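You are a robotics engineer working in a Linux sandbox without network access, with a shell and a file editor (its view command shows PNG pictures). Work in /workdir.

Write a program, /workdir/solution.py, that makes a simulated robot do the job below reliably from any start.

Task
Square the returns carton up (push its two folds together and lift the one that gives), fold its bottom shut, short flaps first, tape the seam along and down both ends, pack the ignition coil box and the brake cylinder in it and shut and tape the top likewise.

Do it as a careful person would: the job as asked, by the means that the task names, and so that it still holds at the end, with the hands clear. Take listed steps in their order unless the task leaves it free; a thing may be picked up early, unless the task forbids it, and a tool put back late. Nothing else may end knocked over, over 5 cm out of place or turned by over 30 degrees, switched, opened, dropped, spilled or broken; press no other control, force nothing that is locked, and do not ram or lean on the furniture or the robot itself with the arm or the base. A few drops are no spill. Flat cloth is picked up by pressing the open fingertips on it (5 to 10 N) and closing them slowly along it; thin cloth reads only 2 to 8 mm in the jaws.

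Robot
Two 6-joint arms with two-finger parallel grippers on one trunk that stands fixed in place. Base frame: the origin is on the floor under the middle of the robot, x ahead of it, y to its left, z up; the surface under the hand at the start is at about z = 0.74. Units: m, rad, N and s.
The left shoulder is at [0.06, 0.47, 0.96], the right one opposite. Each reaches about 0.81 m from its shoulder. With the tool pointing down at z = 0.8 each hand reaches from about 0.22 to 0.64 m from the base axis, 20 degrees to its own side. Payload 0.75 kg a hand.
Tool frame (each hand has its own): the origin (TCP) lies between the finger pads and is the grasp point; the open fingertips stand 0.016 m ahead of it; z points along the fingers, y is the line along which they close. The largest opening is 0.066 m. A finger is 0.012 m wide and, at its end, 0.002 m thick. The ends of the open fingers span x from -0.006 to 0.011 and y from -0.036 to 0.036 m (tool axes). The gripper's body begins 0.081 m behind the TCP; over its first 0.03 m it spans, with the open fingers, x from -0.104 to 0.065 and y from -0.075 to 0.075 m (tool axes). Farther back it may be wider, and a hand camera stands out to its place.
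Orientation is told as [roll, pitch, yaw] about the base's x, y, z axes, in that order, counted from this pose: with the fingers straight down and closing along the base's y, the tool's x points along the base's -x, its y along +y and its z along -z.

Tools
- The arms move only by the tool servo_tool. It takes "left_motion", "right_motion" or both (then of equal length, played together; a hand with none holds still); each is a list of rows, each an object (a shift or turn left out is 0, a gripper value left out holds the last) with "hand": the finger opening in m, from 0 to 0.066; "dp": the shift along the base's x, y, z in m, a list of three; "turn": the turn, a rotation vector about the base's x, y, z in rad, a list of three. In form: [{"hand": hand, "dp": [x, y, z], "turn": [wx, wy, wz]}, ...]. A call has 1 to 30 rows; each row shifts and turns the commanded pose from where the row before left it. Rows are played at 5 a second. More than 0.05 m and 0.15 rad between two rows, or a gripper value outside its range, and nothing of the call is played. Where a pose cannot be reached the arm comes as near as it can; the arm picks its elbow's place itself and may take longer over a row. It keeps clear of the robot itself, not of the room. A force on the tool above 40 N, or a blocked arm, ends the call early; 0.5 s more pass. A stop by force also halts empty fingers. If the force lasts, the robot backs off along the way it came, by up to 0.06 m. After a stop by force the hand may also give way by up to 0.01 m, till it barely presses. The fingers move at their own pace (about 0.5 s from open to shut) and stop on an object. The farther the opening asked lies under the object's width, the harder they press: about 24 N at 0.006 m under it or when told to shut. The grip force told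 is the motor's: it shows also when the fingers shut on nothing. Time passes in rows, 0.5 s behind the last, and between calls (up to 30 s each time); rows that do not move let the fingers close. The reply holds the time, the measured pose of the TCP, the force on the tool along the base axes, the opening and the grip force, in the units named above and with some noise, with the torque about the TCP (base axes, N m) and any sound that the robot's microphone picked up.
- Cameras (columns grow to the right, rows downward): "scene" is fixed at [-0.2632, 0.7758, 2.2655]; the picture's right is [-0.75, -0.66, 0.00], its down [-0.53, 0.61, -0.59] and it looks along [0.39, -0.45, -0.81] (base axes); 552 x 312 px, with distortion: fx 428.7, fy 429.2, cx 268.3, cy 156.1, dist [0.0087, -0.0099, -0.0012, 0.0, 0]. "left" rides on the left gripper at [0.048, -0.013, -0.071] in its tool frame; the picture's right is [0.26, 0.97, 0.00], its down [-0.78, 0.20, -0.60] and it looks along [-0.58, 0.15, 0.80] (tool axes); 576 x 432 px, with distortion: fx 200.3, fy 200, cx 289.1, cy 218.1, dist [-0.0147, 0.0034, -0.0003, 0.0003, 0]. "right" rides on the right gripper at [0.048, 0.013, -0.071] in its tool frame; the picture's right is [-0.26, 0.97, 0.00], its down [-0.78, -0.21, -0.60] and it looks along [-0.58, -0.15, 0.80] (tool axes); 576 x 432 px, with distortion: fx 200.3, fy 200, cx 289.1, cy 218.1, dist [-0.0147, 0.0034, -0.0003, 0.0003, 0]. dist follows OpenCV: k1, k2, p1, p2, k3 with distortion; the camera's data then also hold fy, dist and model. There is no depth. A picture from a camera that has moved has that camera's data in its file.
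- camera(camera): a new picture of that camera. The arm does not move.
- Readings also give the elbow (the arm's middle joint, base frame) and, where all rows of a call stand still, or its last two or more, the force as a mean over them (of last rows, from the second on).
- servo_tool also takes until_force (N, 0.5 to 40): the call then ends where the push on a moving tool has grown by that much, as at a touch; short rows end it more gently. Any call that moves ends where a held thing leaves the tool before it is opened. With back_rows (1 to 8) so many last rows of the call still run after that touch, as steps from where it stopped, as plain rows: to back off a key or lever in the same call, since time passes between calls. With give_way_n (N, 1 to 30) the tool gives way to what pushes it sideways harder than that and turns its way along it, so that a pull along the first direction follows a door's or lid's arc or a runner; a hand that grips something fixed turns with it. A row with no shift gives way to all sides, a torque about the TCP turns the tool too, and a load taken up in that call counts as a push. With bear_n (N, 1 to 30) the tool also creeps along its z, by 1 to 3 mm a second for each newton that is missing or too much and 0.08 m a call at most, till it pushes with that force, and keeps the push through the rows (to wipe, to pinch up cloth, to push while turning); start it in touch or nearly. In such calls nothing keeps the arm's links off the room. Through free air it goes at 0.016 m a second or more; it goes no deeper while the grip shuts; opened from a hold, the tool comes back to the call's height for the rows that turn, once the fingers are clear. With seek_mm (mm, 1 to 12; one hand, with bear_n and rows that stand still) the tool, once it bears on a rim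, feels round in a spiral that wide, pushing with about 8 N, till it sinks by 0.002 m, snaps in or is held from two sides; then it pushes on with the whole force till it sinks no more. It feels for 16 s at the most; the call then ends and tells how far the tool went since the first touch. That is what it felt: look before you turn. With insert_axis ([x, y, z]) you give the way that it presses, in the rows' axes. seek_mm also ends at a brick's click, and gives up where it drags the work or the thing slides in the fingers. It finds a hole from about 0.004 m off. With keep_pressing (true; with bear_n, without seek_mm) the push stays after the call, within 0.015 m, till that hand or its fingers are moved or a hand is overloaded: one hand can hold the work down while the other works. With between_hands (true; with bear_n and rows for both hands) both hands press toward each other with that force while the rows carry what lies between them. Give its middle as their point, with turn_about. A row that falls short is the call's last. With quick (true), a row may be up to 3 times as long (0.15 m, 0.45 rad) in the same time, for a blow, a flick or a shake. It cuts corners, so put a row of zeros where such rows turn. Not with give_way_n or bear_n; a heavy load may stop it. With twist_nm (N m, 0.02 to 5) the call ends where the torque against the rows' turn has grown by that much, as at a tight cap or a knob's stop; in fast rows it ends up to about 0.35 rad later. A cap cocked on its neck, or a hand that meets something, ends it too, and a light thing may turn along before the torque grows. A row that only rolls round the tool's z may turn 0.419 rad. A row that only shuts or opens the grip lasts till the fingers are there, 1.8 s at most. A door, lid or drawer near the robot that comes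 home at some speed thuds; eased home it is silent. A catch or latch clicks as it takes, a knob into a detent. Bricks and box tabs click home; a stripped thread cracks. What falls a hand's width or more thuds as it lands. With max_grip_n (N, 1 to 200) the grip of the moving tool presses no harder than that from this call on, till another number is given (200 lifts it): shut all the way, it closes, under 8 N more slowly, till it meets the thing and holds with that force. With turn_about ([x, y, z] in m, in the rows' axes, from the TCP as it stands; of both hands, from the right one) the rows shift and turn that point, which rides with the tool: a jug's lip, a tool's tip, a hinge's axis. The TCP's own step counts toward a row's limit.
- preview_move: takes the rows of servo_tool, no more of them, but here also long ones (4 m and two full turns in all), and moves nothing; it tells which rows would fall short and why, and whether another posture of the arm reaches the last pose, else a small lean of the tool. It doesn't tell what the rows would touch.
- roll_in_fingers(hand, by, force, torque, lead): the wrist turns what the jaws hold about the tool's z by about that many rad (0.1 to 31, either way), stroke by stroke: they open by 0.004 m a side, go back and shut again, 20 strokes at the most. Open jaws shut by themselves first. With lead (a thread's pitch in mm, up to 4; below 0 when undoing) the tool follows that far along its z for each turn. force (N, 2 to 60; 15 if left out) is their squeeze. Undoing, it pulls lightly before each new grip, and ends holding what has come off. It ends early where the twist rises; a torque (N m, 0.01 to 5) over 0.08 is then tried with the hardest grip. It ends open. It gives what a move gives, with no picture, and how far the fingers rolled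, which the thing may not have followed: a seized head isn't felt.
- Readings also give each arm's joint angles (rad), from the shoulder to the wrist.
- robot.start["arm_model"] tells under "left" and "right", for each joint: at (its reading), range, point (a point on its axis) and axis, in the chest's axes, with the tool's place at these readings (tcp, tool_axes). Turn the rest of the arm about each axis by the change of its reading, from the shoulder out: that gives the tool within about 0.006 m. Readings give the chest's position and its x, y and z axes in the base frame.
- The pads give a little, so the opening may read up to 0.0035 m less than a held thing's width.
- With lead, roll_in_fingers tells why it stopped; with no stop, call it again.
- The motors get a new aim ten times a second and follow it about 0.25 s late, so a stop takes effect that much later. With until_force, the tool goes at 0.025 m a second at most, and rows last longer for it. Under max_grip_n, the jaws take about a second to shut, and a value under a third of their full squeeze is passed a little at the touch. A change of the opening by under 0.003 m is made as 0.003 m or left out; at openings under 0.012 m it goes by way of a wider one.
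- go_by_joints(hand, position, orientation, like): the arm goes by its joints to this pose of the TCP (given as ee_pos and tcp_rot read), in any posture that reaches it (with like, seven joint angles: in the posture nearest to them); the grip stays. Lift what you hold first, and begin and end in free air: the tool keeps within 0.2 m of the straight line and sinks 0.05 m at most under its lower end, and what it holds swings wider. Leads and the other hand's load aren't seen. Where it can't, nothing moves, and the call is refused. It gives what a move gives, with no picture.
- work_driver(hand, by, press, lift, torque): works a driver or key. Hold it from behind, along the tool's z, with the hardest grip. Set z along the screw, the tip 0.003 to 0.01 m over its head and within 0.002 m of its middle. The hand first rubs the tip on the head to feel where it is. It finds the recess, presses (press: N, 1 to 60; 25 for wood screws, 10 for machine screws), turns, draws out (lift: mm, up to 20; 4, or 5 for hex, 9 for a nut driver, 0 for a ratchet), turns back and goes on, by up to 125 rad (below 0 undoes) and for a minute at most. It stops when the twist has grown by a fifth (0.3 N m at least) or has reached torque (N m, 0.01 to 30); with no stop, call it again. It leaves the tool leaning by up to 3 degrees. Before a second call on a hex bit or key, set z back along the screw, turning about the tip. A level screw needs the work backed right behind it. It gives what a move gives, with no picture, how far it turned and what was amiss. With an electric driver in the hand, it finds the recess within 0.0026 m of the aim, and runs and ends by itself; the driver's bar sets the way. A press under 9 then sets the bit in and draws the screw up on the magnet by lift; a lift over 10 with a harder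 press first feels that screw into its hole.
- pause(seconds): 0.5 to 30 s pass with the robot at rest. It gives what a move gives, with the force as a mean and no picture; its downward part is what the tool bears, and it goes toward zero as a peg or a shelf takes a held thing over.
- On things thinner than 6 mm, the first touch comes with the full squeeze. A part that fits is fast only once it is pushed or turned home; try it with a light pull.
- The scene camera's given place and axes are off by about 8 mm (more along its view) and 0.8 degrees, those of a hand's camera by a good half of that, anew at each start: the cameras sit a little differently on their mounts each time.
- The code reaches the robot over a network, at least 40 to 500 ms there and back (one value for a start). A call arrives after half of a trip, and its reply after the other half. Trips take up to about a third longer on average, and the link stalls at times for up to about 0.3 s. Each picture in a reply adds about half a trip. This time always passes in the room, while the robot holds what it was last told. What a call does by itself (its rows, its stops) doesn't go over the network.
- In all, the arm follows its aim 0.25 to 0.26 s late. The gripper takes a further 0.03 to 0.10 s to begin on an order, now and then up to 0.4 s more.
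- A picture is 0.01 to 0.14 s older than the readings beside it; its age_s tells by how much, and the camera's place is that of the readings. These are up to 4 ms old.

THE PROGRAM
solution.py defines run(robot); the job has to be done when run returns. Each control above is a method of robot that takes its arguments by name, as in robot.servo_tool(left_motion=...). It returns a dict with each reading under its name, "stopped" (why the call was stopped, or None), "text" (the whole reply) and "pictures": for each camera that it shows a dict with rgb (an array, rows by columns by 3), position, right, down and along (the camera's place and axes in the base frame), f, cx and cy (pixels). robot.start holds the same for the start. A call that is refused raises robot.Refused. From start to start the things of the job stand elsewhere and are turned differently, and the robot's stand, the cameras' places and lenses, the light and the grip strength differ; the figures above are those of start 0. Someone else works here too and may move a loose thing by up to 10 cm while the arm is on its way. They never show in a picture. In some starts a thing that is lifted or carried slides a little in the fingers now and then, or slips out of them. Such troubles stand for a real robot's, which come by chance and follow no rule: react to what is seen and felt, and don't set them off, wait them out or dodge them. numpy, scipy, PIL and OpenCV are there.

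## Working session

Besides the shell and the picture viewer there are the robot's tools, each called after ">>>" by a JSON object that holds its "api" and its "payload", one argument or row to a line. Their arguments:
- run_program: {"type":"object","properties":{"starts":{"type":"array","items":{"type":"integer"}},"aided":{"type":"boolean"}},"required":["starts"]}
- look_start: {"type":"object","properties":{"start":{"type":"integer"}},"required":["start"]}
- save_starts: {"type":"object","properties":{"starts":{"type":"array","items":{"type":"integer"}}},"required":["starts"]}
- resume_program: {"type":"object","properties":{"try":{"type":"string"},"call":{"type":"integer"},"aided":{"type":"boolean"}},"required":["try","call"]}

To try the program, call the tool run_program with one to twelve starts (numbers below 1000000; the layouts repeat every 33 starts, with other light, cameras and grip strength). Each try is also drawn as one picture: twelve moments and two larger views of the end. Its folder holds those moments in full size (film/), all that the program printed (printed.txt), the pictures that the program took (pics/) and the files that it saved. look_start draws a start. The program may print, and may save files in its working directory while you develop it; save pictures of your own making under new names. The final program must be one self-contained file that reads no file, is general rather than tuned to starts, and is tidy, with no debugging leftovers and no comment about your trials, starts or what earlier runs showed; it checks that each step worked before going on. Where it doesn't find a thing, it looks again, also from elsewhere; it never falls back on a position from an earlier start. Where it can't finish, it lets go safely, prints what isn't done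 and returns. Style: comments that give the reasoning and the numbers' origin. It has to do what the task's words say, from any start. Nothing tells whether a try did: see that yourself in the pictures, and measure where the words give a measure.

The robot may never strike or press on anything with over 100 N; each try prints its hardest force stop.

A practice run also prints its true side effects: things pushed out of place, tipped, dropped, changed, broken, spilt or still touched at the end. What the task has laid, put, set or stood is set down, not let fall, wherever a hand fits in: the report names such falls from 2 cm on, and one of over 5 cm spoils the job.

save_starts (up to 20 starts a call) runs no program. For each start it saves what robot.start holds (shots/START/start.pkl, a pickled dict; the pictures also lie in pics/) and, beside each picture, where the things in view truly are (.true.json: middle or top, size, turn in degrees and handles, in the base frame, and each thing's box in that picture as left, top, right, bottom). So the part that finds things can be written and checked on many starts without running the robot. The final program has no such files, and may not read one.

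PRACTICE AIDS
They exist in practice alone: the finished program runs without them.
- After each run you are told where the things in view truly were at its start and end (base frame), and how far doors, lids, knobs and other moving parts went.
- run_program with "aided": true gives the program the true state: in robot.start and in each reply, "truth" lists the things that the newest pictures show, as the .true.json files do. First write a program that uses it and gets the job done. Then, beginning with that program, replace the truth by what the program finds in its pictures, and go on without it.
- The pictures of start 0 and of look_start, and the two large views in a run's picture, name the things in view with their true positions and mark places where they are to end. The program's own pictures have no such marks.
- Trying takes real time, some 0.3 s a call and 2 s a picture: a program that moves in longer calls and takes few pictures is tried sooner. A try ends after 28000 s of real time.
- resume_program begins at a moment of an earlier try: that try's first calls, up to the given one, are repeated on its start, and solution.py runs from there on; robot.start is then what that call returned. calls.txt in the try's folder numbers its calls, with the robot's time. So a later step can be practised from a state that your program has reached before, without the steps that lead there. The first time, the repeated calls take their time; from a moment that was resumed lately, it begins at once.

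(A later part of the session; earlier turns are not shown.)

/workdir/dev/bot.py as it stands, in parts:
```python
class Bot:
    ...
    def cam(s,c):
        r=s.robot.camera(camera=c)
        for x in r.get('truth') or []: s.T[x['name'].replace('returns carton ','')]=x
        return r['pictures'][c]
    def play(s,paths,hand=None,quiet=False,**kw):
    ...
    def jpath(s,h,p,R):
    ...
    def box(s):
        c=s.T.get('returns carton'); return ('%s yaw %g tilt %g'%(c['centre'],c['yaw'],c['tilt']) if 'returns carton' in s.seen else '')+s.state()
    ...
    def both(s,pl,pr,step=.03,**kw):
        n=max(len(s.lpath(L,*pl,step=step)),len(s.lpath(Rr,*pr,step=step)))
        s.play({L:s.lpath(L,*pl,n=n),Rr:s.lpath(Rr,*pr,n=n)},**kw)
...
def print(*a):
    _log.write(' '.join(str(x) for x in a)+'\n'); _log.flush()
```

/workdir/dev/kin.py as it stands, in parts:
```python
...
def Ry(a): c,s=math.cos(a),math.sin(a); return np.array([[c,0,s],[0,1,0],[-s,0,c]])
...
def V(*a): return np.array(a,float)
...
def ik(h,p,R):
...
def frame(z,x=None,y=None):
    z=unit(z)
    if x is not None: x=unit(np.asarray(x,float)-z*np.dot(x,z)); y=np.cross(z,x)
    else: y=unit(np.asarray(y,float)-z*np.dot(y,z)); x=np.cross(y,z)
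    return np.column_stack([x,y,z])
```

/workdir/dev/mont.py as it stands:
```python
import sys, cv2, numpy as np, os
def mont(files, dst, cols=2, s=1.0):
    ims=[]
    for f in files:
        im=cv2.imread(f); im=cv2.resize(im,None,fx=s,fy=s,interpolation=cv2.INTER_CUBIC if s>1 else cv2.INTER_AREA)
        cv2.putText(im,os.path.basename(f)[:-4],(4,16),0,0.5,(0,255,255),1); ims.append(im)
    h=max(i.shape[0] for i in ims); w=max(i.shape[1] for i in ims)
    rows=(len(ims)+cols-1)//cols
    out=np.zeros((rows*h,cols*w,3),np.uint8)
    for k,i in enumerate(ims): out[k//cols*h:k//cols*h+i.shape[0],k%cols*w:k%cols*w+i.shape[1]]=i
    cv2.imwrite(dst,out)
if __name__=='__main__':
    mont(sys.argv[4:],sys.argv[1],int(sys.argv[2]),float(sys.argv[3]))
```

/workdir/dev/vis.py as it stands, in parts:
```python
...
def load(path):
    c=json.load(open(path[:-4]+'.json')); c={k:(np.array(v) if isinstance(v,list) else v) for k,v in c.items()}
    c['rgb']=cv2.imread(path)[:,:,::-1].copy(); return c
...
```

```bash
cd /workdir && ls dev runs && cat dev/bot.py
```

```text
dev:
bot.py
gunlib.py
kin.py
mont.py
show.sh
sq0.py
t1.py
t10.py
t11.py
t12.py
t13.py
t14.py
t15.py
t2.py
t3.py
t4.py
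t5.py
t6.py
t7.py
t8.py
t9.py
up.py
vis.py

runs:
003_start11
004_start0
005_start0
006_start19
007_start0
008_start0
009_start0
010_start0
011_start0
012_start0
013_start0
014_start0
015_start0
016_start0
017_start0
018_start0
019_start0
020_start0
021_start0
022_start0
023_start0
024_start0
025_start0
026_start0
027_start0
028_start0
029_start0
class Bot:
    verbose=True
    def __init__(s,robot):
        s.robot=robot; s.r=robot.start; s.cmd={h:s.pose(h) for h in SIDE}; s.T={}; s.note()
        s.mount={'left':(V(.048,-.013,-.071),np.array([[.2553,-.776,-.5768],[.9668,.2043,.1531],[0,-.5969,.8024]])),
                 'right':(V(.048,.013,-.071),np.array([[-.2553,-.776,-.5768],[.9668,-.2043,-.1531],[0,-.5969,.8024]]))}
    def note(s):
        t=s.r.get('truth') or []
        for x in t: s.T[x['name'].replace('returns carton ','')]=x
        s.seen=[x['name'].replace('returns carton ','') for x in t]
    def state(s):
        T=s.T; o=''
        for n in ['left wall','right wall','back wall']:
            if n in s.seen and not o: o+=' %s%s %g'%(n[0].upper(),T[n]['centre'],T[n]['now'])
        for e in ['bottom','top']:
            o+=' '+e[0]+':'+','.join('%s%g'%(w[0],T[w+' '+e+' flap']['now']) for w in ['left','right','front','back'] if w+' '+e+' flap' in s.seen)
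        return o
    def pose(s,h): return np.array(s.r[h+'_ee_pos']),R_of(s.r[h+'_tcp_rot'])
    def q(s,h): return np.delete(s.r[h+'_joint angles'],2)
    def cam(s,c):
        r=s.robot.camera(camera=c)
        for x in r.get('truth') or []: s.T[x['name'].replace('returns carton ','')]=x
        return r['pictures'][c]
    def play(s,paths,hand=None,quiet=False,**kw):
        n=max(len(p) for p in paths.values())
        paths={h:list(p)+[p[-1]]*(n-len(p)) for h,p in paths.items()}
        for i in range(0,n,30):
            a={}
            for h in paths:
                rows=[]
                for p,R in paths[h][i:i+30]:
                    p0,Ra=s.cmd[h]; rows.append({'dp':[float(x) for x in p-p0],'turn':[float(x) for x in logR(R@Ra.T)]}); s.cmd[h]=(p,R)
                if hand and h in hand and i==0: rows[0]['hand']=hand[h]
                a[h+'_motion']=rows
            s.r=s.robot.servo_tool(**a,**kw); s.note()
            if s.r['stopped']:
                print('STOP',s.r['stopped'])
                for h in paths: s.cmd[h]=s.pose(h)
                break
        if not quiet:
            o='t%.0f'%s.r['t']
            for h in paths:
                p,R=s.pose(h); o+=' %s %s e%s F%s w%.3f'%(h[0],np.round(p,3),np.round((p-s.cmd[h][0])*1000).astype(int),np.round(s.r[h+'_contact_force']).astype(int),s.r[h+'_width'])
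            print(o+(s.state() if s.verbose else ""))
    def lpath(s,h,p,R=None,step=.03,n=None,start=None):
        p0,Ra=start or s.cmd[h]; R=Ra if R is None else R; w=logR(R@Ra.T)
        n=n or int(max(np.linalg.norm(p-p0)/step,np.linalg.norm(w)/.12))+1
        return [(p0+(p-p0)*k/n,rv(w*k/n)@Ra) for k in range(1,n+1)]
    def line(s,h,p,R=None,step=.03,**kw): s.play({h:s.lpath(h,p,R,step)},**kw)
    def by(s,h,d,step=.03,**kw): s.line(h,s.cmd[h][0]+np.array(d,float),None,step,**kw)
    def grip(s,h,w,**kw): s.play({h:[s.cmd[h]]*2},hand={h:w},**kw)
    def jpath(s,h,p,R):
        q0=min(ik(h,*s.cmd[h]) or [s.q(h)],key=lambda q:abs(q-s.q(h)).sum()); qs=ik(h,p,R)
        if not qs: print('no ik',h,p); return [s.cmd[h]]
        q1=min(qs,key=lambda q:abs(q-q0).sum()); n=1
        while True:
            P=[s.cmd[h]]+[fk(h,q0+(q1-q0)*k/n) for k in range(1,n+1)]
            if all(np.linalg.norm(a[0]-b[0])<.04 and np.linalg.norm(logR(a[1]@b[1].T))<.14 for a,b in zip(P,P[1:])) or n>200: break
            n+=1
        return P[1:]
    def joint(s,h,p,R,**kw): s.play({h:s.jpath(h,p,R)},**kw)
    def goj(s,h,p,R,sign=None,q=None):
        qs=[x for x in ik(h,p,R) if sign is None or x[4]*sign>0]
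        q=min(qs,key=lambda x:abs(x-s.q(h)).sum())
        s.r=s.robot.go_by_joints(hand=h,position=[float(x) for x in p],orientation=[float(x) for x in rpy_of(R)],like=[float(x) for x in np.insert(q,2,0)])
        s.note(); s.cmd[h]=(p,R); print('goj t%.0f'%s.r['t'],h,np.round(q,2),np.round(s.q(h),2),np.round((s.pose(h)[0]-p)*1000),s.r['stopped'],s.r['text'].split('t: ')[0][:200])
    def settle(s,h,p,tol=.0015,n=4,mask=(1,1,1)):
        for i in range(n):
            e=(p-s.pose(h)[0])*mask
            if np.linalg.norm(e)<tol: break
            s.line(h,s.cmd[h][0]+e*.9,quiet=True)
        print('  settle',i,np.round((p-s.pose(h)[0])*1000,1))
    def carry(s,mid,rows,n=6,**kw):
        rw=[{'dp':[float(x) for x in d],'turn':[float(x) for x in w]} for d,w in rows]
        s.r=s.robot.servo_tool(left_motion=rw,right_motion=rw,bear_n=n,between_hands=True,turn_about=[float(x) for x in mid-s.pose(Rr)[0]],**kw); s.note()
        o='carry t%.0f %s'%(s.r['t'],s.r['stopped'])
        for h in SIDE:
            s.cmd[h]=s.pose(h); o+=' %s %s F%s'%(h[0],np.round(s.cmd[h][0],3),np.round(s.r[h+'_contact_force']).astype(int))
        print(o,s.extra(),s.box())
    def extra(s): return [l for l in s.r['text'].split('\n') if not l.startswith(('left','right','chest','t: '))]
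    def box(s):
        c=s.T.get('returns carton'); return ('%s yaw %g tilt %g'%(c['centre'],c['yaw'],c['tilt']) if 'returns carton' in s.seen else '')+s.state()
    def mid(s): return (s.pose(L)[0]+s.pose(Rr)[0])/2
    def both(s,pl,pr,step=.03,**kw):
        n=max(len(s.lpath(L,*pl,step=step)),len(s.lpath(Rr,*pr,step=step)))
        s.play({L:s.lpath(L,*pl,n=n),Rr:s.lpath(Rr,*pr,n=n)},**kw)
    def cam_pose(s,h,c,along,down):
        t,M=s.mount[h]; R=frame(along,y=down)@M.T; R=Rot.from_matrix(R).as_matrix()
        return c-R@t,R
np.set_printoptions(suppress=True,precision=4,linewidth=200)
L,Rr='left','right'
_log=open('log.txt','w')
def print(*a):
    _log.write(' '.join(str(x) for x in a)+'\n'); _log.flush()
```

```bash
cd /workdir && cat dev/kin.py dev/sq0.py dev/gunlib.py && cat dev/show.sh dev/vis.py
```

```text
import math
import numpy as np, cv2
from scipy.spatial.transform import Rotation as Rot
R0=np.diag([-1.,1,-1])
def R_of(rpy): return Rot.from_euler('xyz',rpy).as_matrix()@R0
def rpy_of(R): return Rot.from_matrix(R@R0).as_euler('xyz')
def Rx(a): c,s=math.cos(a),math.sin(a); return np.array([[1,0,0],[0,c,-s],[0,s,c]])
def Ry(a): c,s=math.cos(a),math.sin(a); return np.array([[c,0,s],[0,1,0],[-s,0,c]])
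def Rz(a): c,s=math.cos(a),math.sin(a); return np.array([[c,-s,0],[s,c,0],[0,0,1]])
def rv(w): return Rot.from_rotvec(w).as_matrix()
def logR(R): return Rot.from_matrix(R).as_rotvec()
def unit(v): v=np.asarray(v,float); return v/np.linalg.norm(v)
def V(*a): return np.array(a,float)
def wrap(a): return (a+np.pi)%(2*np.pi)-np.pi
SIDE={'left':1,'right':-1}
UP,UPA,FORE,HAND=math.hypot(.3,.05955),math.atan2(.05955,.3),.3,.1999
QLO=V(-3.054,-1.815,.035,-3.054,-1.832,-3.054); QHI=V(3.054,1.221,3.106,3.054,2.199,3.054)
def shoulder(h): return V(.06,.47*SIDE[h],.96)
def fk(h,q,full=False):
    m=-SIDE[h]; A=Rz(m*q[0]); e=shoulder(h)+A@Ry(q[1]+UPA)@V(0,0,UP)
    B=A@Ry(q[1]+q[2]); w=e+B[:,2]*FORE
    R=B@Rz(m*q[3])@Ry(q[4])@Rz(m*q[5]); p=w+R[:,2]*HAND
    return (p,R,e,w) if full else (p,R)
def ik(h,p,R):
    m=-SIDE[h]; w=p-R[:,2]*HAND-shoulder(h); d=np.linalg.norm(w)
    if d>UP+FORE-1e-4 or d<.06: return []
    a=math.atan2(w[1],w[0]); el=math.atan2(math.hypot(w[0],w[1]),w[2])
    up=el-math.acos((UP*UP+d*d-FORE*FORE)/(2*UP*d)); fo=el+math.acos((FORE*FORE+d*d-UP*UP)/(2*FORE*d))
    W=(Rz(a)@Ry(fo)).T@R; out=[]
    for s in (1,-1):
        q5=s*math.acos(max(-1,min(1,W[2,2])))
        q4=math.atan2(s*W[1,2],s*W[0,2]); q6=math.atan2(s*W[2,1],-s*W[2,0])
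        q=V(m*a,up-UPA,fo-up+UPA,m*q4,q5,m*q6)
        if np.all(q>=QLO) and np.all(q<=QHI): out.append(q)
    return out
def frame(z,x=None,y=None):
    z=unit(z)
    if x is not None: x=unit(np.asarray(x,float)-z*np.dot(x,z)); y=np.cross(z,x)
    else: y=unit(np.asarray(y,float)-z*np.dot(y,z)); x=np.cross(y,z)
    return np.column_stack([x,y,z])
TIP=.016
def square0(b):
    A=V(.352,.055,.74); B=V(.352,-.185,.743); C=V(.352,-.355,.75)
    t=np.radians(38)
    RL=frame(V(0,-np.sin(t),-np.cos(t)),x=V(0,-1,0)); R1=frame(V(0,np.sin(t),-np.cos(t)),x=V(0,1,0))
    def tcp(tip,R): return tip-R[:,2]*TIP
    b.play({L:b.jpath(L,tcp(A+V(0,.02,.04),RL),RL),Rr:b.jpath(Rr,tcp(C+V(0,-.02,.03),R1),R1)},hand={L:.05,Rr:.05})
    for h in (L,Rr):
        b.by(h,(0,0,-.06),step=.004,until_force=7)
        b.by(h,(0,0,.003))
    b.by(L,(0,-.018,0),step=.005)
    b.by(Rr,(0,.018,0),step=.005)
    for i in range(4): b.by(Rr,(0,.003,0))
    p0=b.cmd[Rr][0]
    for a in [4,8,12,20,30,40,50,60,70,80,90]:
        a=np.radians(a); b.line(Rr,p0+.17*V(0,1-np.cos(a),np.sin(a)),step=.008)
    b.by(Rr,(0,-.06,0.02),step=.008)
    w=.03
    def RR(e): return frame(V(0,np.cos(e),-np.sin(e)),x=V(-1,0,0))
    def tcpR(T1,e): return T1+w/2*V(0,np.sin(e),np.cos(e))-RR(e)[:,2]*TIP
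    e0=np.radians(45)
    B=V(.363,-.184,.744)
    def at(a):
        f=np.radians(a); e=max(e0,f/2); d1=w/(2*np.sin(f/2))+.002 if a>=90 else np.interp(a,[0,15,90],[.01,.02,w*.707+.002])
        T1=B+(.172-np.interp(a,[70,90],[0,.007])-d1)*V(0,-np.cos(f),np.sin(f))+.004*V(0,-np.sin(f),-np.cos(f))*min(1,a/30)
        return tcpR(T1,e),RR(e)
    p,R=at(26)
    b.line(Rr,p+V(0,-.04,.1),hand={Rr:w}); b.joint(Rr,p+V(0,-.04,0),R)
    for a in [26,40,50,60,70,80,90,97,105,110,120,130,140,150]:
        b.line(Rr,*at(a),step=.008)
        if a==97: b.by(L,(0,.10,.2))
    for a in [140,130,120,110,100]: b.line(Rr,at(a)[0]+V(0,-.002,.012),at(a)[1],step=.008)
    b.by(Rr,(0,-.03,0.06),step=.008)
TIP=.016
Z=V(0,0,1)
def gun(b,pr=True):
    g=b.T['red tape gun']; p,R=b.pose(Rr); c=np.array(g['centre']); h=np.array(g['handles'][0])
    d=R.T@unit(c-h); al=math.atan2(d[0],d[2])
    t=b.r['text']; ex=[l for l in t.split('\n') if not (l.startswith(('left','right','chest','t: ','stopped')))]
    if pr: print('   gun','H',np.round(R.T@(h-p),3),'alpha %.1f'%np.degrees(al),'inpl %.1f'%np.degrees(abs(np.arcsin(d[1]))-.1808),g['foot_top_z'],b.r['right_torque'],np.round(b.q(Rr),1),ex)
    return unit(c-h)
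def gpose(c,m,th,lat=0):
    th=np.radians(th); gx=-(np.cos(th)*m+np.sin(th)*Z); gy=-np.sin(th)*m+np.cos(th)*Z
    R=rv(m*lat)@frame(gx,y=-gy)
    return c-R@V(.004,.035,.234),R
def gpose0(c,m,th,lat=0):
    th=np.radians(th); gx=-(np.cos(th)*m+np.sin(th)*Z); gy=-np.sin(th)*m+np.cos(th)*Z
    R=rv(m*lat)@frame(gx,y=gy)
    return c-R@V(0,-.035,.234),R
#!/bin/bash
# usage: show.sh runNo cols scale [glob...]  -> prints log, builds view/a.png from the run's pictures
d=$(ls -d runs/$(printf %03d $((10#$1)))_*); cols=${2:-3}; sc=${3:-0.9}; shift 3
if [ $# -eq 0 ]; then f=$(ls $d/pics/*.png | grep -v /000_); else f=""; for g in "$@"; do f="$f $(ls $d/pics/$g*.png)"; done; fi
python3 dev/mont.py view/a.png $cols $sc $f
import json, cv2, numpy as np
def load(path):
    c=json.load(open(path[:-4]+'.json')); c={k:(np.array(v) if isinstance(v,list) else v) for k,v in c.items()}
    c['rgb']=cv2.imread(path)[:,:,::-1].copy(); return c
def proj(c,P):
    d=np.asarray(P,float)-c['position']; z=d@c['along']; x=d@c['right']/z; y=d@c['down']/z
    k1,k2,p1,p2,k3=c['dist']; r=np.minimum(x*x+y*y,6); g=1+r*(k1+r*(k2+r*k3))
    u=c['cx']+c['f']*(x*g+2*p1*x*y+p2*(r+2*x*x)); v=c['cy']+c['fy']*(y*g+p1*(r+2*y*y)+2*p2*x*y)
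    return np.stack([np.where(z>0,u,-1e4),np.where(z>0,v,-1e4)],-1)
def ortho(c,z,x0,x1,y0,y1,res,grid=0.02):
    xs=np.arange(x0,x1,res); ys=np.arange(y1,y0,-res); X,Y=np.meshgrid(xs,ys)
    uv=proj(c,np.stack([X,Y,X*0+z],-1)).astype(np.float32)
    im=cv2.remap(c['rgb'][:,:,::-1],uv[...,0],uv[...,1],cv2.INTER_CUBIC)
    if grid:
        o=im.copy()
        for x in np.arange(np.ceil(x0/grid)*grid,x1,grid):
            u=int(round((x-x0)/res)); cv2.line(o,(u,0),(u,len(ys)),(255,255,0),1); cv2.putText(im,'%.2f'%x,(u-14,12),0,.38,(255,255,255),1)
        for y in np.arange(np.ceil(y0/grid)*grid,y1,grid):
            v=int(round((y1-y)/res)); cv2.line(o,(0,v),(len(xs),v),(255,255,0),1); cv2.putText(im,'%.2f'%y,(0,v),0,.38,(255,255,255),1)
        im=cv2.addWeighted(im,.75,o,.25,0)
    return im
```

View /workdir/start0/pics/000_scene.png

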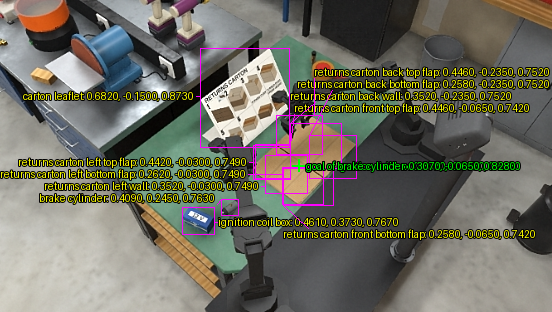

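```bash
cd /workdir && cat dev/t15.py && ls runs/011_start0 runs/011_start0/film runs/011_start0/pics && python3 -c "
import json
for x in json.load(open('shots/0/pics/000_scene.true.json')): print(x)
" ; ls runs/004_start0/pics
```

```text
TIP=.016
def run(robot):
    b=Bot(robot); b.verbose=False
    def trial(h,p,R,w,dirs,depth=.005):
        def st(): print('    carton',b.T['left wall']['centre'],b.T['back wall']['centre'])
        b.joint(h,p+V(0,0,.05),R,hand={h:w},quiet=True); b.by(h,(0,0,-.03),quiet=True)
        b.by(h,(0,0,-.07),step=.004,until_force=7,quiet=True); b.by(h,(0,0,-depth)); st()
        for d in dirs: b.by(h,d,step=.005); st()
        b.by(h,(0,0,.07),quiet=True)
    D=[(0,-.03,0),(0,.04,0)]
    b.line(Rr,V(.35,-.35,1.0))
    print('left wall'); trial(L,V(.352,-.03,.77),R_of([0,0,0]),0,D)
    print('left flap'); trial(L,V(.27,-.03,.77),R_of([0,0,0]),0,D)
    print('left wall, tool 50deg'); trial(L,V(.352,-.03,.77),frame(V(0,-1,-1.2),x=V(0,0,1)),0,D)
    b.line(L,V(.35,.2,1.0))
    print('back flap'); trial(Rr,V(.44,-.2,.77),R_of([0,0,0]),0,D)
    print('left wall by right'); trial(Rr,V(.352,-.05,.77),R_of([0,0,0]),0,D)
runs/011_start0:
calls.txt
film
film.png
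log.txt
pics
printed.txt
solution.py

runs/011_start0/film:
00_40s.png
01_40s.png
02_46s.png
03_52s.png
04_56s.png
05_61s.png
06_67s.png
07_73s.png
08_82s.png
09_108s.png
10_108s.png
11_108s.png

runs/011_start0/pics:
041_scene.json
041_scene.png
054_scene.json
054_scene.png
064_scene.json
064_scene.png
065_right.json
065_right.png
077_scene.json
077_scene.png
time_s
things
000_left.json
000_left.png
000_right.json
000_right.png
000_scene.json
000_scene.png
009_right.json
009_right.png
010_scene.json
010_scene.png
012_right.json
012_right.png
014_left.json
014_left.png
```

```bash
cd /workdir && python3 -c "
import json
d=json.load(open('shots/0/pics/000_scene.true.json'))
for x in d['things']: print(x)
"; cat runs/011_start0/log.txt | tail -30; cat runs/011_start0/calls.txt | tail -20
```

```text
{'name': 'returns carton', 'centre': [0.352, -0.065, 0.742], 'size': [0.24, 0.101, 0.004], 'yaw': -90.0, 'tilt': 0, 'foot_top_z': [0.74, 0.743]}
{'name': 'ignition coil box', 'centre': [0.461, 0.373, 0.767], 'size': [0.11, 0.05, 0.055], 'yaw': -166.0, 'tilt': 0, 'foot_top_z': [0.74, 0.795], 'box': [182, 207, 214, 234]}
{'name': 'returns carton inside', 'top': [0.307, -0.065, 0.828], 'size': [0.228, 0.158], 'yaw': -90.0}
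{'name': 'brake cylinder', 'centre': [0.409, 0.245, 0.763], 'size': [0.092, 0.038, 0.046], 'yaw': 80.0, 'tilt': 0, 'foot_top_z': [0.74, 0.786], 'box': [221, 199, 238, 215]}
{'name': 'returns carton left wall', 'centre': [0.352, -0.03, 0.749], 'moves': 'turns', 'axis': [-1.0, 0.0, 0.0], 'pivot': [0.352, -0.115, 0.75], 'now': 2.0, 'shut_open': [90.0, 0.0], 'box': [265, 155, 307, 193]}
{'name': 'returns carton left bottom flap', 'centre': [0.262, -0.03, 0.749], 'handles': [[0.227, -0.057, 0.75]], 'moves': 'turns', 'axis': [0.0, -1.0, 0.03], 'pivot': [0.305, -0.03, 0.749], 'now': 0.0, 'shut_open': [90.0, 0.0], 'box': [282, 167, 323, 204]}
{'name': 'returns carton front bottom flap', 'centre': [0.258, -0.065, 0.742], 'handles': [[0.223, -0.026, 0.742]], 'moves': 'turns', 'axis': [0.0, 1.0, 0.0], 'pivot': [0.301, -0.065, 0.742], 'now': 0.0, 'shut_open': [90.0, 0.0], 'box': [283, 168, 333, 205]}
{'name': 'returns carton left top flap', 'centre': [0.442, -0.03, 0.749], 'handles': [[0.477, -0.03, 0.749]], 'moves': 'turns', 'axis': [0.0, 1.0, -0.03], 'pivot': [0.399, -0.03, 0.749], 'now': 0.0, 'shut_open': [90.0, 0.0], 'box': [253, 145, 290, 179]}
{'name': 'returns carton front top flap', 'centre': [0.446, -0.065, 0.742], 'handles': [[0.481, -0.065, 0.742]], 'moves': 'turns', 'axis': [0.0, -1.0, 0.0], 'pivot': [0.403, -0.065, 0.742], 'now': 0.0, 'shut_open': [90.0, 0.0], 'box': [255, 144, 290, 178]}
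{'name': 'returns carton back wall', 'centre': [0.352, -0.235, 0.752], 'moves': 'turns', 'axis': [-1.0, 0.0, 0.0], 'pivot': [0.352, -0.355, 0.75], 'now': 178.0, 'shut_open': [90.0, 0.0], 'box': [290, 123, 341, 168]}
{'name': 'returns carton back bottom flap', 'centre': [0.258, -0.235, 0.752], 'handles': [[0.223, -0.274, 0.752]], 'moves': 'turns', 'axis': [0.0, -1.0, 0.0], 'pivot': [0.301, -0.235, 0.752], 'now': 0.0, 'shut_open': [90.0, 0.0], 'box': [309, 135, 356, 178]}
{'name': 'returns carton back top flap', 'centre': [0.446, -0.235, 0.752], 'handles': [[0.481, -0.235, 0.752]], 'moves': 'turns', 'axis': [0.0, 1.0, 0.0], 'pivot': [0.403, -0.235, 0.752], 'now': 0.0, 'shut_open': [90.0, 0.0], 'box': [276, 115, 322, 154]}
{'name': 'carton leaflet', 'centre': [0.682, -0.15, 0.873], 'size': [0.42, 0.193, 0.265], 'yaw': -90.0, 'tilt': 0, 'foot_top_z': [0.74, 1.005], 'box': [200, 48, 289, 147]}
t42 r [ 0.364 -0.363  0.935] e[ 1 -1  6] F[-1  1  2] w0.030 L[0.363, -0.02, 0.783] 26.4 B[0.364, -0.217, 0.821] 153.6 b:l0,r-0,f0,b0 t:l0,f-0,b0
t44 r [ 0.364 -0.362  0.835] e[0 0 6] F[2 0 3] w0.030 L[0.363, -0.02, 0.783] 26.4 B[0.364, -0.217, 0.821] 153.6 b:l0,r-0,f0,b0 t:l0,f-0,b0
t46 r [ 0.365 -0.325  0.834] e[ 2 -3  5] F[ 2 -1  2] w0.030 L[0.363, -0.016, 0.785] 27.8 B[0.364, -0.212, 0.825] 152.2 b:l0,r-0,f0,b0 t:l0,f0,b0
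t48 r [ 0.36  -0.306  0.856] e[-3 -3 -4] F[ 1  0 -6] w0.030 L[0.362, -0.008, 0.798] 38.3 B[0.362, -0.196, 0.851] 141.7 b:l0,r-0,f0,b0 t:l0,f0,b0
t49 r [ 0.36  -0.288  0.874] e[-3 -3 -5] F[-1 -1 -6] w0.030 L[0.362, 0.001, 0.809] 48.4 B[0.362, -0.176, 0.873] 131.6 b:l0,r-0,f0,b0 t:l0,f0,b0
t51 r [ 0.36  -0.268  0.89 ] e[-3 -4 -4] F[ 1 -1 -6] w0.030 L[0.362, 0.012, 0.817] 58.3 B[0.362, -0.154, 0.89] 121.7 b:l0,r-0,f0,b0 t:l0,f0,b0
t52 r [ 0.36  -0.245  0.901] e[-3 -5 -4] F[ 1 -3 -3] w0.031 L[0.363, 0.025, 0.823] 68.3 B[0.362, -0.128, 0.903] 111.7 b:l0,r-0,f0,b0 t:l0,f0,b0
t53 r [ 0.362 -0.22   0.909] e[-1 -6  1] F[-4 -3  1] w0.031 L[0.363, 0.039, 0.827] 78.4 B[0.363, -0.099, 0.912] 101.6 b:l0,r-0,f0,b0 t:l0,f0,b0
t55 r [ 0.362 -0.192  0.912] e[-1 -3  4] F[-6 -5  5] w0.031 L[0.363, 0.055, 0.829] 89.4 B[0.363, -0.067, 0.915] 90.7 b:l0,r-0,f0,b0 t:l0,f0,b0
t56 r [ 0.363 -0.174  0.912] e[ 0 -4  4] F[-5 -4  4] w0.031 L[0.362, 0.065, 0.828] 96.1 B[0.363, -0.048, 0.914] 83.9 b:l0,r-0,f0,b0 t:l0,f0,b0
t58 l [0.348 0.169 0.945] e[-2 -2 -9] F[ 0 -1 -5] w0.050 L[0.362, 0.065, 0.828] 96.3 B[0.363, -0.047, 0.914] 83.7 b:l0,r-0,f0,b0 t:l0,f0,b0
STOP stopped in row 3 (right hand): the held thing left the tool; the commanded pose is now the measured one
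t60 r [ 0.363 -0.153  0.909] e[0 0 0] F[0 0 1] w0.031 L[0.362, 0.076, 0.826] 104 B[0.363, -0.025, 0.91] 76 b:l0,r-0,f0,b0 t:l0,f0,b0
t61 r [ 0.363 -0.138  0.906] e[ 0 -3  3] F[-5 -4  3] w0.031 L[0.362, 0.084, 0.823] 109.2 B[0.363, -0.01, 0.906] 70.8 b:l0,r-0,f0,b0 t:l0,f0,b0
t63 r [ 0.364 -0.113  0.896] e[ 1 -4  3] F[-4 -4  2] w0.031 L[0.362, 0.097, 0.817] 118.9 B[0.363, 0.016, 0.894] 61.1 b:l0,r-0,f0,b0 t:l0,f0,b0
t64 r [ 0.364 -0.089  0.881] e[ 1 -3  1] F[-6 -6  1] w0.030 L[0.362, 0.109, 0.808] 129.3 B[0.362, 0.042, 0.877] 50.7 b:l0,r-0,f0,b0 t:l0,f0,b0
t66 r [ 0.367 -0.067  0.871] e[ 4 -1  9] F[-6 -9 10] w0.030 L[0.364, 0.124, 0.802] 135 B[0.364, 0.063, 0.865] 45 b:l0,r-0,f0,b0 t:l0,f0,b0
t67 r [ 0.374 -0.047  0.872] e[11  1 31] F[-10 -16  27] w0.030 L[0.371, 0.144, 0.802] 135 B[0.371, 0.083, 0.865] 45 b:l0,r-0,f0,b0 t:l0,f0,b0
t69 r [ 0.362 -0.063  0.872] e[-1  4 -2] F[5 8 2] w0.031 L[0.359, 0.128, 0.802] 135 R[0.36, -0.114, 0.805] 135 B[0.359, 0.067, 0.866] 45 b:l0,r-0,f0,b0 t:l0,r-0,f0,b0
t70 r [ 0.361 -0.087  0.884] e[-2  1 -8] F[ 7  6 -1] w0.030 L[0.358, 0.116, 0.809] 128 R[0.359, -0.127, 0.812] 128 B[0.358, 0.047, 0.879] 52 b:l0,r-0,f0,b0 t:l0,r-0,f0,b0
t72 r [ 0.363 -0.111  0.899] e[ 0  0 -7] F[ 7  6 -1] w0.030 L[0.358, 0.102, 0.818] 117.3 R[0.359, -0.141, 0.82] 117.3 B[0.358, 0.02, 0.896] 62.7 b:l0,r-0,f0,b0 t:l0,r-0,f0,b0
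t73 r [ 0.365 -0.137  0.909] e[ 2  0 -6] F[ 7  4 -2] w0.030 L[0.358, 0.088, 0.825] 106.6 R[0.359, -0.156, 0.826] 106.6 B[0.359, -0.01, 0.908] 73.4 b:l0,r-0,f0,b0 t:l0,r-0,f0,b0
t74 r [ 0.365 -0.164  0.916] e[ 2  0 -4] F[ 6  4 -2] w0.030 L[0.358, 0.074, 0.828] 96.8 R[0.359, -0.17, 0.828] 96.8 B[0.359, -0.038, 0.914] 83.2 b:l0,r-0,f0,b0 t:l0,r-0,f0,b0
t77 r [ 0.361 -0.194  0.972] e[-2  0 -7] F[-1  1 -5] w0.030 L[0.358, 0.061, 0.829] 88.3 R[0.359, -0.183, 0.829] 88.3 B[0.359, -0.063, 0.915] 91.7 b:l0,r-0,f0,b0 t:l0,r-0,f0,b0
 L[0.358, 0.061, 0.829] 88.2 R[0.359, -0.183, 0.829] 88.2 B[0.359, -0.063, 0.915] 91.8 b:l0,r-0,f0,b0 t:l0,r-0,f0,b0
 L[0.358, 0.061, 0.829] 88.2 R[0.359, -0.183, 0.829] 88.2 B[0.359, -0.063, 0.915] 91.8 b:l0,r-0,f0,b0 t:l0,r-0,f0,b0
43 56.1 s servo_tool
44 56.2 s camera
45 58.4 s servo_tool
46 60.2 s servo_tool
47 61.4 s servo_tool
48 62.8 s servo_tool
49 64.2 s servo_tool
50 65.6 s servo_tool
51 67.0 s servo_tool
52 67.0 s camera
53 67.1 s camera
54 68.8 s servo_tool
55 70.1 s servo_tool
56 71.5 s servo_tool
57 72.9 s servo_tool
58 74.3 s servo_tool
59 76.7 s servo_tool
60 82.2 s pause
61 107.8 s pause
62 107.9 s camera
```

View /workdir/runs/011_start0/film.png

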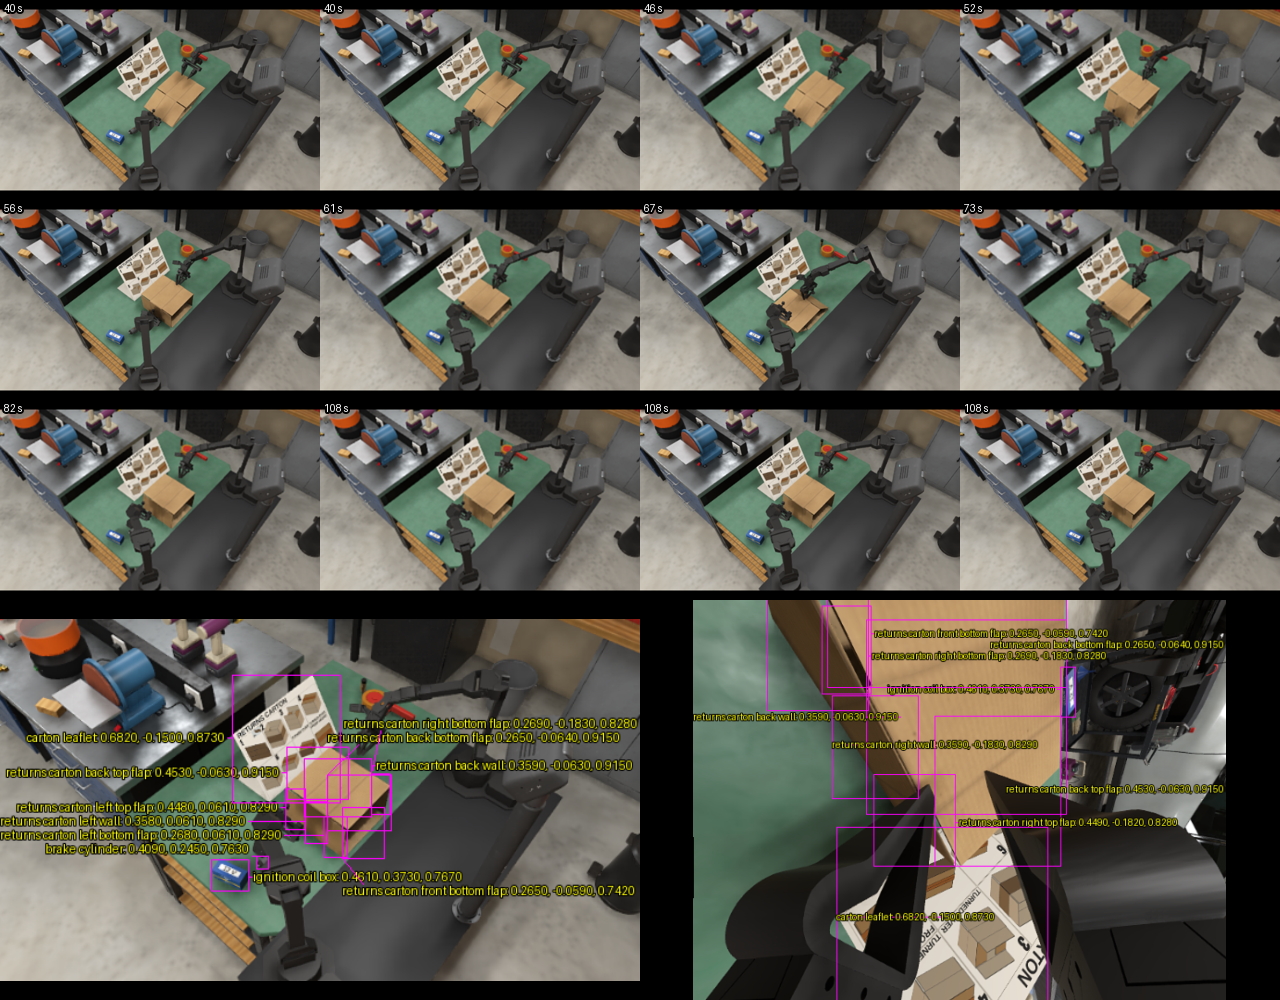

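```bash
cd /workdir/dev && cat > /tmp/a.py <<'E'
from kin import *
np.set_printoptions(suppress=True,precision=2,linewidth=200)
for sx in (1,-1):
  for h,y in (('left',.061),('right',-.183)):
    print(h,'cam up' if sx>0 else 'cam down')
    for p,x,z in [(30,.245,.85),(50,.245,.85),(70,.26,.92),(90,.3,.97),(120,.33,1.0),(140,.35,1.0)]:
        p=np.radians(p); R=frame(V(np.cos(p),0,-np.sin(p)),x=sx*V(np.sin(p),0,np.cos(p)))
        print('  ',round(np.degrees(p)),ik(h,V(x,y,z),R))
E
PYTHONPATH=. python3 /tmp/a.py
```

```text
Traceback (most recent call last):
  File "/tmp/a.py", line 1, in <module>
    from kin import *
  File "/workdir/dev/kin.py", line 2, in <module>
    import numpy as np, cv2
ModuleNotFoundError: No module named 'cv2'
```

```bash
cd /workdir/dev && echo $PYTHONPATH; which python3; cp /tmp/a.py a.py && python3 a.py
```

```text
/bin/python3
left cam up
   30 [array([ 1.54,  0.58,  1.85, -1.23,  1.16, -0.79]), array([ 1.54,  0.58,  1.85,  1.91, -1.16,  2.36])]
   50 [array([ 1.43,  0.47,  1.83, -0.89,  0.96, -1.13]), array([ 1.43,  0.47,  1.83,  2.25, -0.96,  2.01])]
   70 [array([ 1.26,  0.33,  1.64, -0.38,  1.09, -1.72]), array([ 1.26,  0.33,  1.64,  2.77, -1.09,  1.42])]
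   90 [array([ 1.04,  0.42,  1.28, -0.  ,  1.44, -2.1 ])]
   120 [array([ 0.84,  0.79,  0.64,  0.43,  2.05, -2.17])]
   140 []
right cam up
   30 [array([ 1.53,  0.35,  2.35, -1.36,  1.08, -0.5 ]), array([ 1.53,  0.35,  2.35,  1.78, -1.08,  2.64])]
   50 [array([ 1.38,  0.18,  2.32, -1.06,  0.81, -0.94]), array([ 1.38,  0.18,  2.32,  2.09, -0.81,  2.2 ])]
   70 [array([ 1.14, -0.01,  2.11, -0.4 ,  0.93, -1.78]), array([ 1.14, -0.01,  2.11,  2.74, -0.93,  1.37])]
   90 [array([ 0.87,  0.09,  1.76, -0.  ,  1.29, -2.27])]
   120 [array([ 0.66,  0.4 ,  1.31,  0.32,  1.85, -2.46])]
   140 [array([ 0.57,  0.65,  1.03,  0.53,  2.17, -2.43])]
left cam down
   30 [array([ 1.54,  0.58,  1.85, -1.23,  1.16,  2.36]), array([ 1.54,  0.58,  1.85,  1.91, -1.16, -0.79])]
   50 [array([ 1.43,  0.47,  1.83, -0.89,  0.96,  2.01]), array([ 1.43,  0.47,  1.83,  2.25, -0.96, -1.13])]
   70 [array([ 1.26,  0.33,  1.64, -0.38,  1.09,  1.42]), array([ 1.26,  0.33,  1.64,  2.77, -1.09, -1.72])]
   90 [array([ 1.04,  0.42,  1.28, -0.  ,  1.44,  1.04])]
   120 [array([0.84, 0.79, 0.64, 0.43, 2.05, 0.97])]
   140 []
right cam down
   30 [array([ 1.53,  0.35,  2.35, -1.36,  1.08,  2.64]), array([ 1.53,  0.35,  2.35,  1.78, -1.08, -0.5 ])]
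   50 [array([ 1.38,  0.18,  2.32, -1.06,  0.81,  2.2 ]), array([ 1.38,  0.18,  2.32,  2.09, -0.81, -0.94])]
   70 [array([ 1.14, -0.01,  2.11, -0.4 ,  0.93,  1.37]), array([ 1.14, -0.01,  2.11,  2.74, -0.93, -1.78])]
   90 [array([ 0.87,  0.09,  1.76, -0.  ,  1.29,  0.87])]
   120 [array([0.66, 0.4 , 1.31, 0.32, 1.85, 0.68])]
   140 [array([0.57, 0.65, 1.03, 0.53, 2.17, 0.72])]
```

```bash
cd /workdir && cat > dev/t16.py <<'E'
TIP=.016
def RP(p,sx=-1):
    p=np.radians(p); return frame(V(np.cos(p),0,-np.sin(p)),x=sx*V(np.sin(p),0,np.cos(p)))
def run(robot):
    b=Bot(robot)
    b.cam('scene')
    yl,yr=.061,-.183
    p0=40
    g=V(.252,0,.85); R=RP(p0)
    b.both((V(.3,.15,1.03),b.cmd[L][1]),(V(.3,-.25,1.03),b.cmd[Rr][1]))
    pre=g-R[:,2]*.07
    b.play({L:b.jpath(L,pre+V(0,yl,.1),R),Rr:b.jpath(Rr,pre+V(0,yr,.1),R)},hand={L:.05,Rr:.05})
    b.both((pre+V(0,yl,0),R),(pre+V(0,yr,0),R))
    b.cam('left');b.cam('right')
    b.both((g+V(0,yl,0),R),(g+V(0,yr,0),R),step=.01)
    b.cam('scene')
    b.play({L:[b.cmd[L]]*4,Rr:[b.cmd[Rr]]*4},hand={L:0,Rr:0})
    b.cam('left');b.cam('right')
    # pivot about the far lower edge, which slides toward the robot
    for a in [5,15,30,45,60,75,90]:
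        t=np.radians(a); e=V(.495-.24*a/90*.22*4.5*.25,0,.74+.02*min(1,a/30))
        d=Ry(t)@(g-V(.495,0,.74))
        e=V(.495,0,.74)+V(-.06*a/90,0,.02*min(1,a/30))
        x=np.interp(a,[0,45,90],[.252,.27,.33]); q=V(x,0,(e+d)[2]); R=RP(p0+a*80/90)
        b.both((q+V(0,yl,0),R),(q+V(0,yr,0),R),step=.01); print('   ',b.box())
        if a in(45,90): b.cam('scene')
    for i in range(4):
        b.both((b.cmd[L][0]-V(0,0,.008),R),(b.cmd[Rr][0]-V(0,0,.008),R),step=.004); print('   ',b.box())
    b.cam('scene')
E
cat dev/kin.py dev/bot.py dev/t16.py > solution.py
```

```text
(no output)
```

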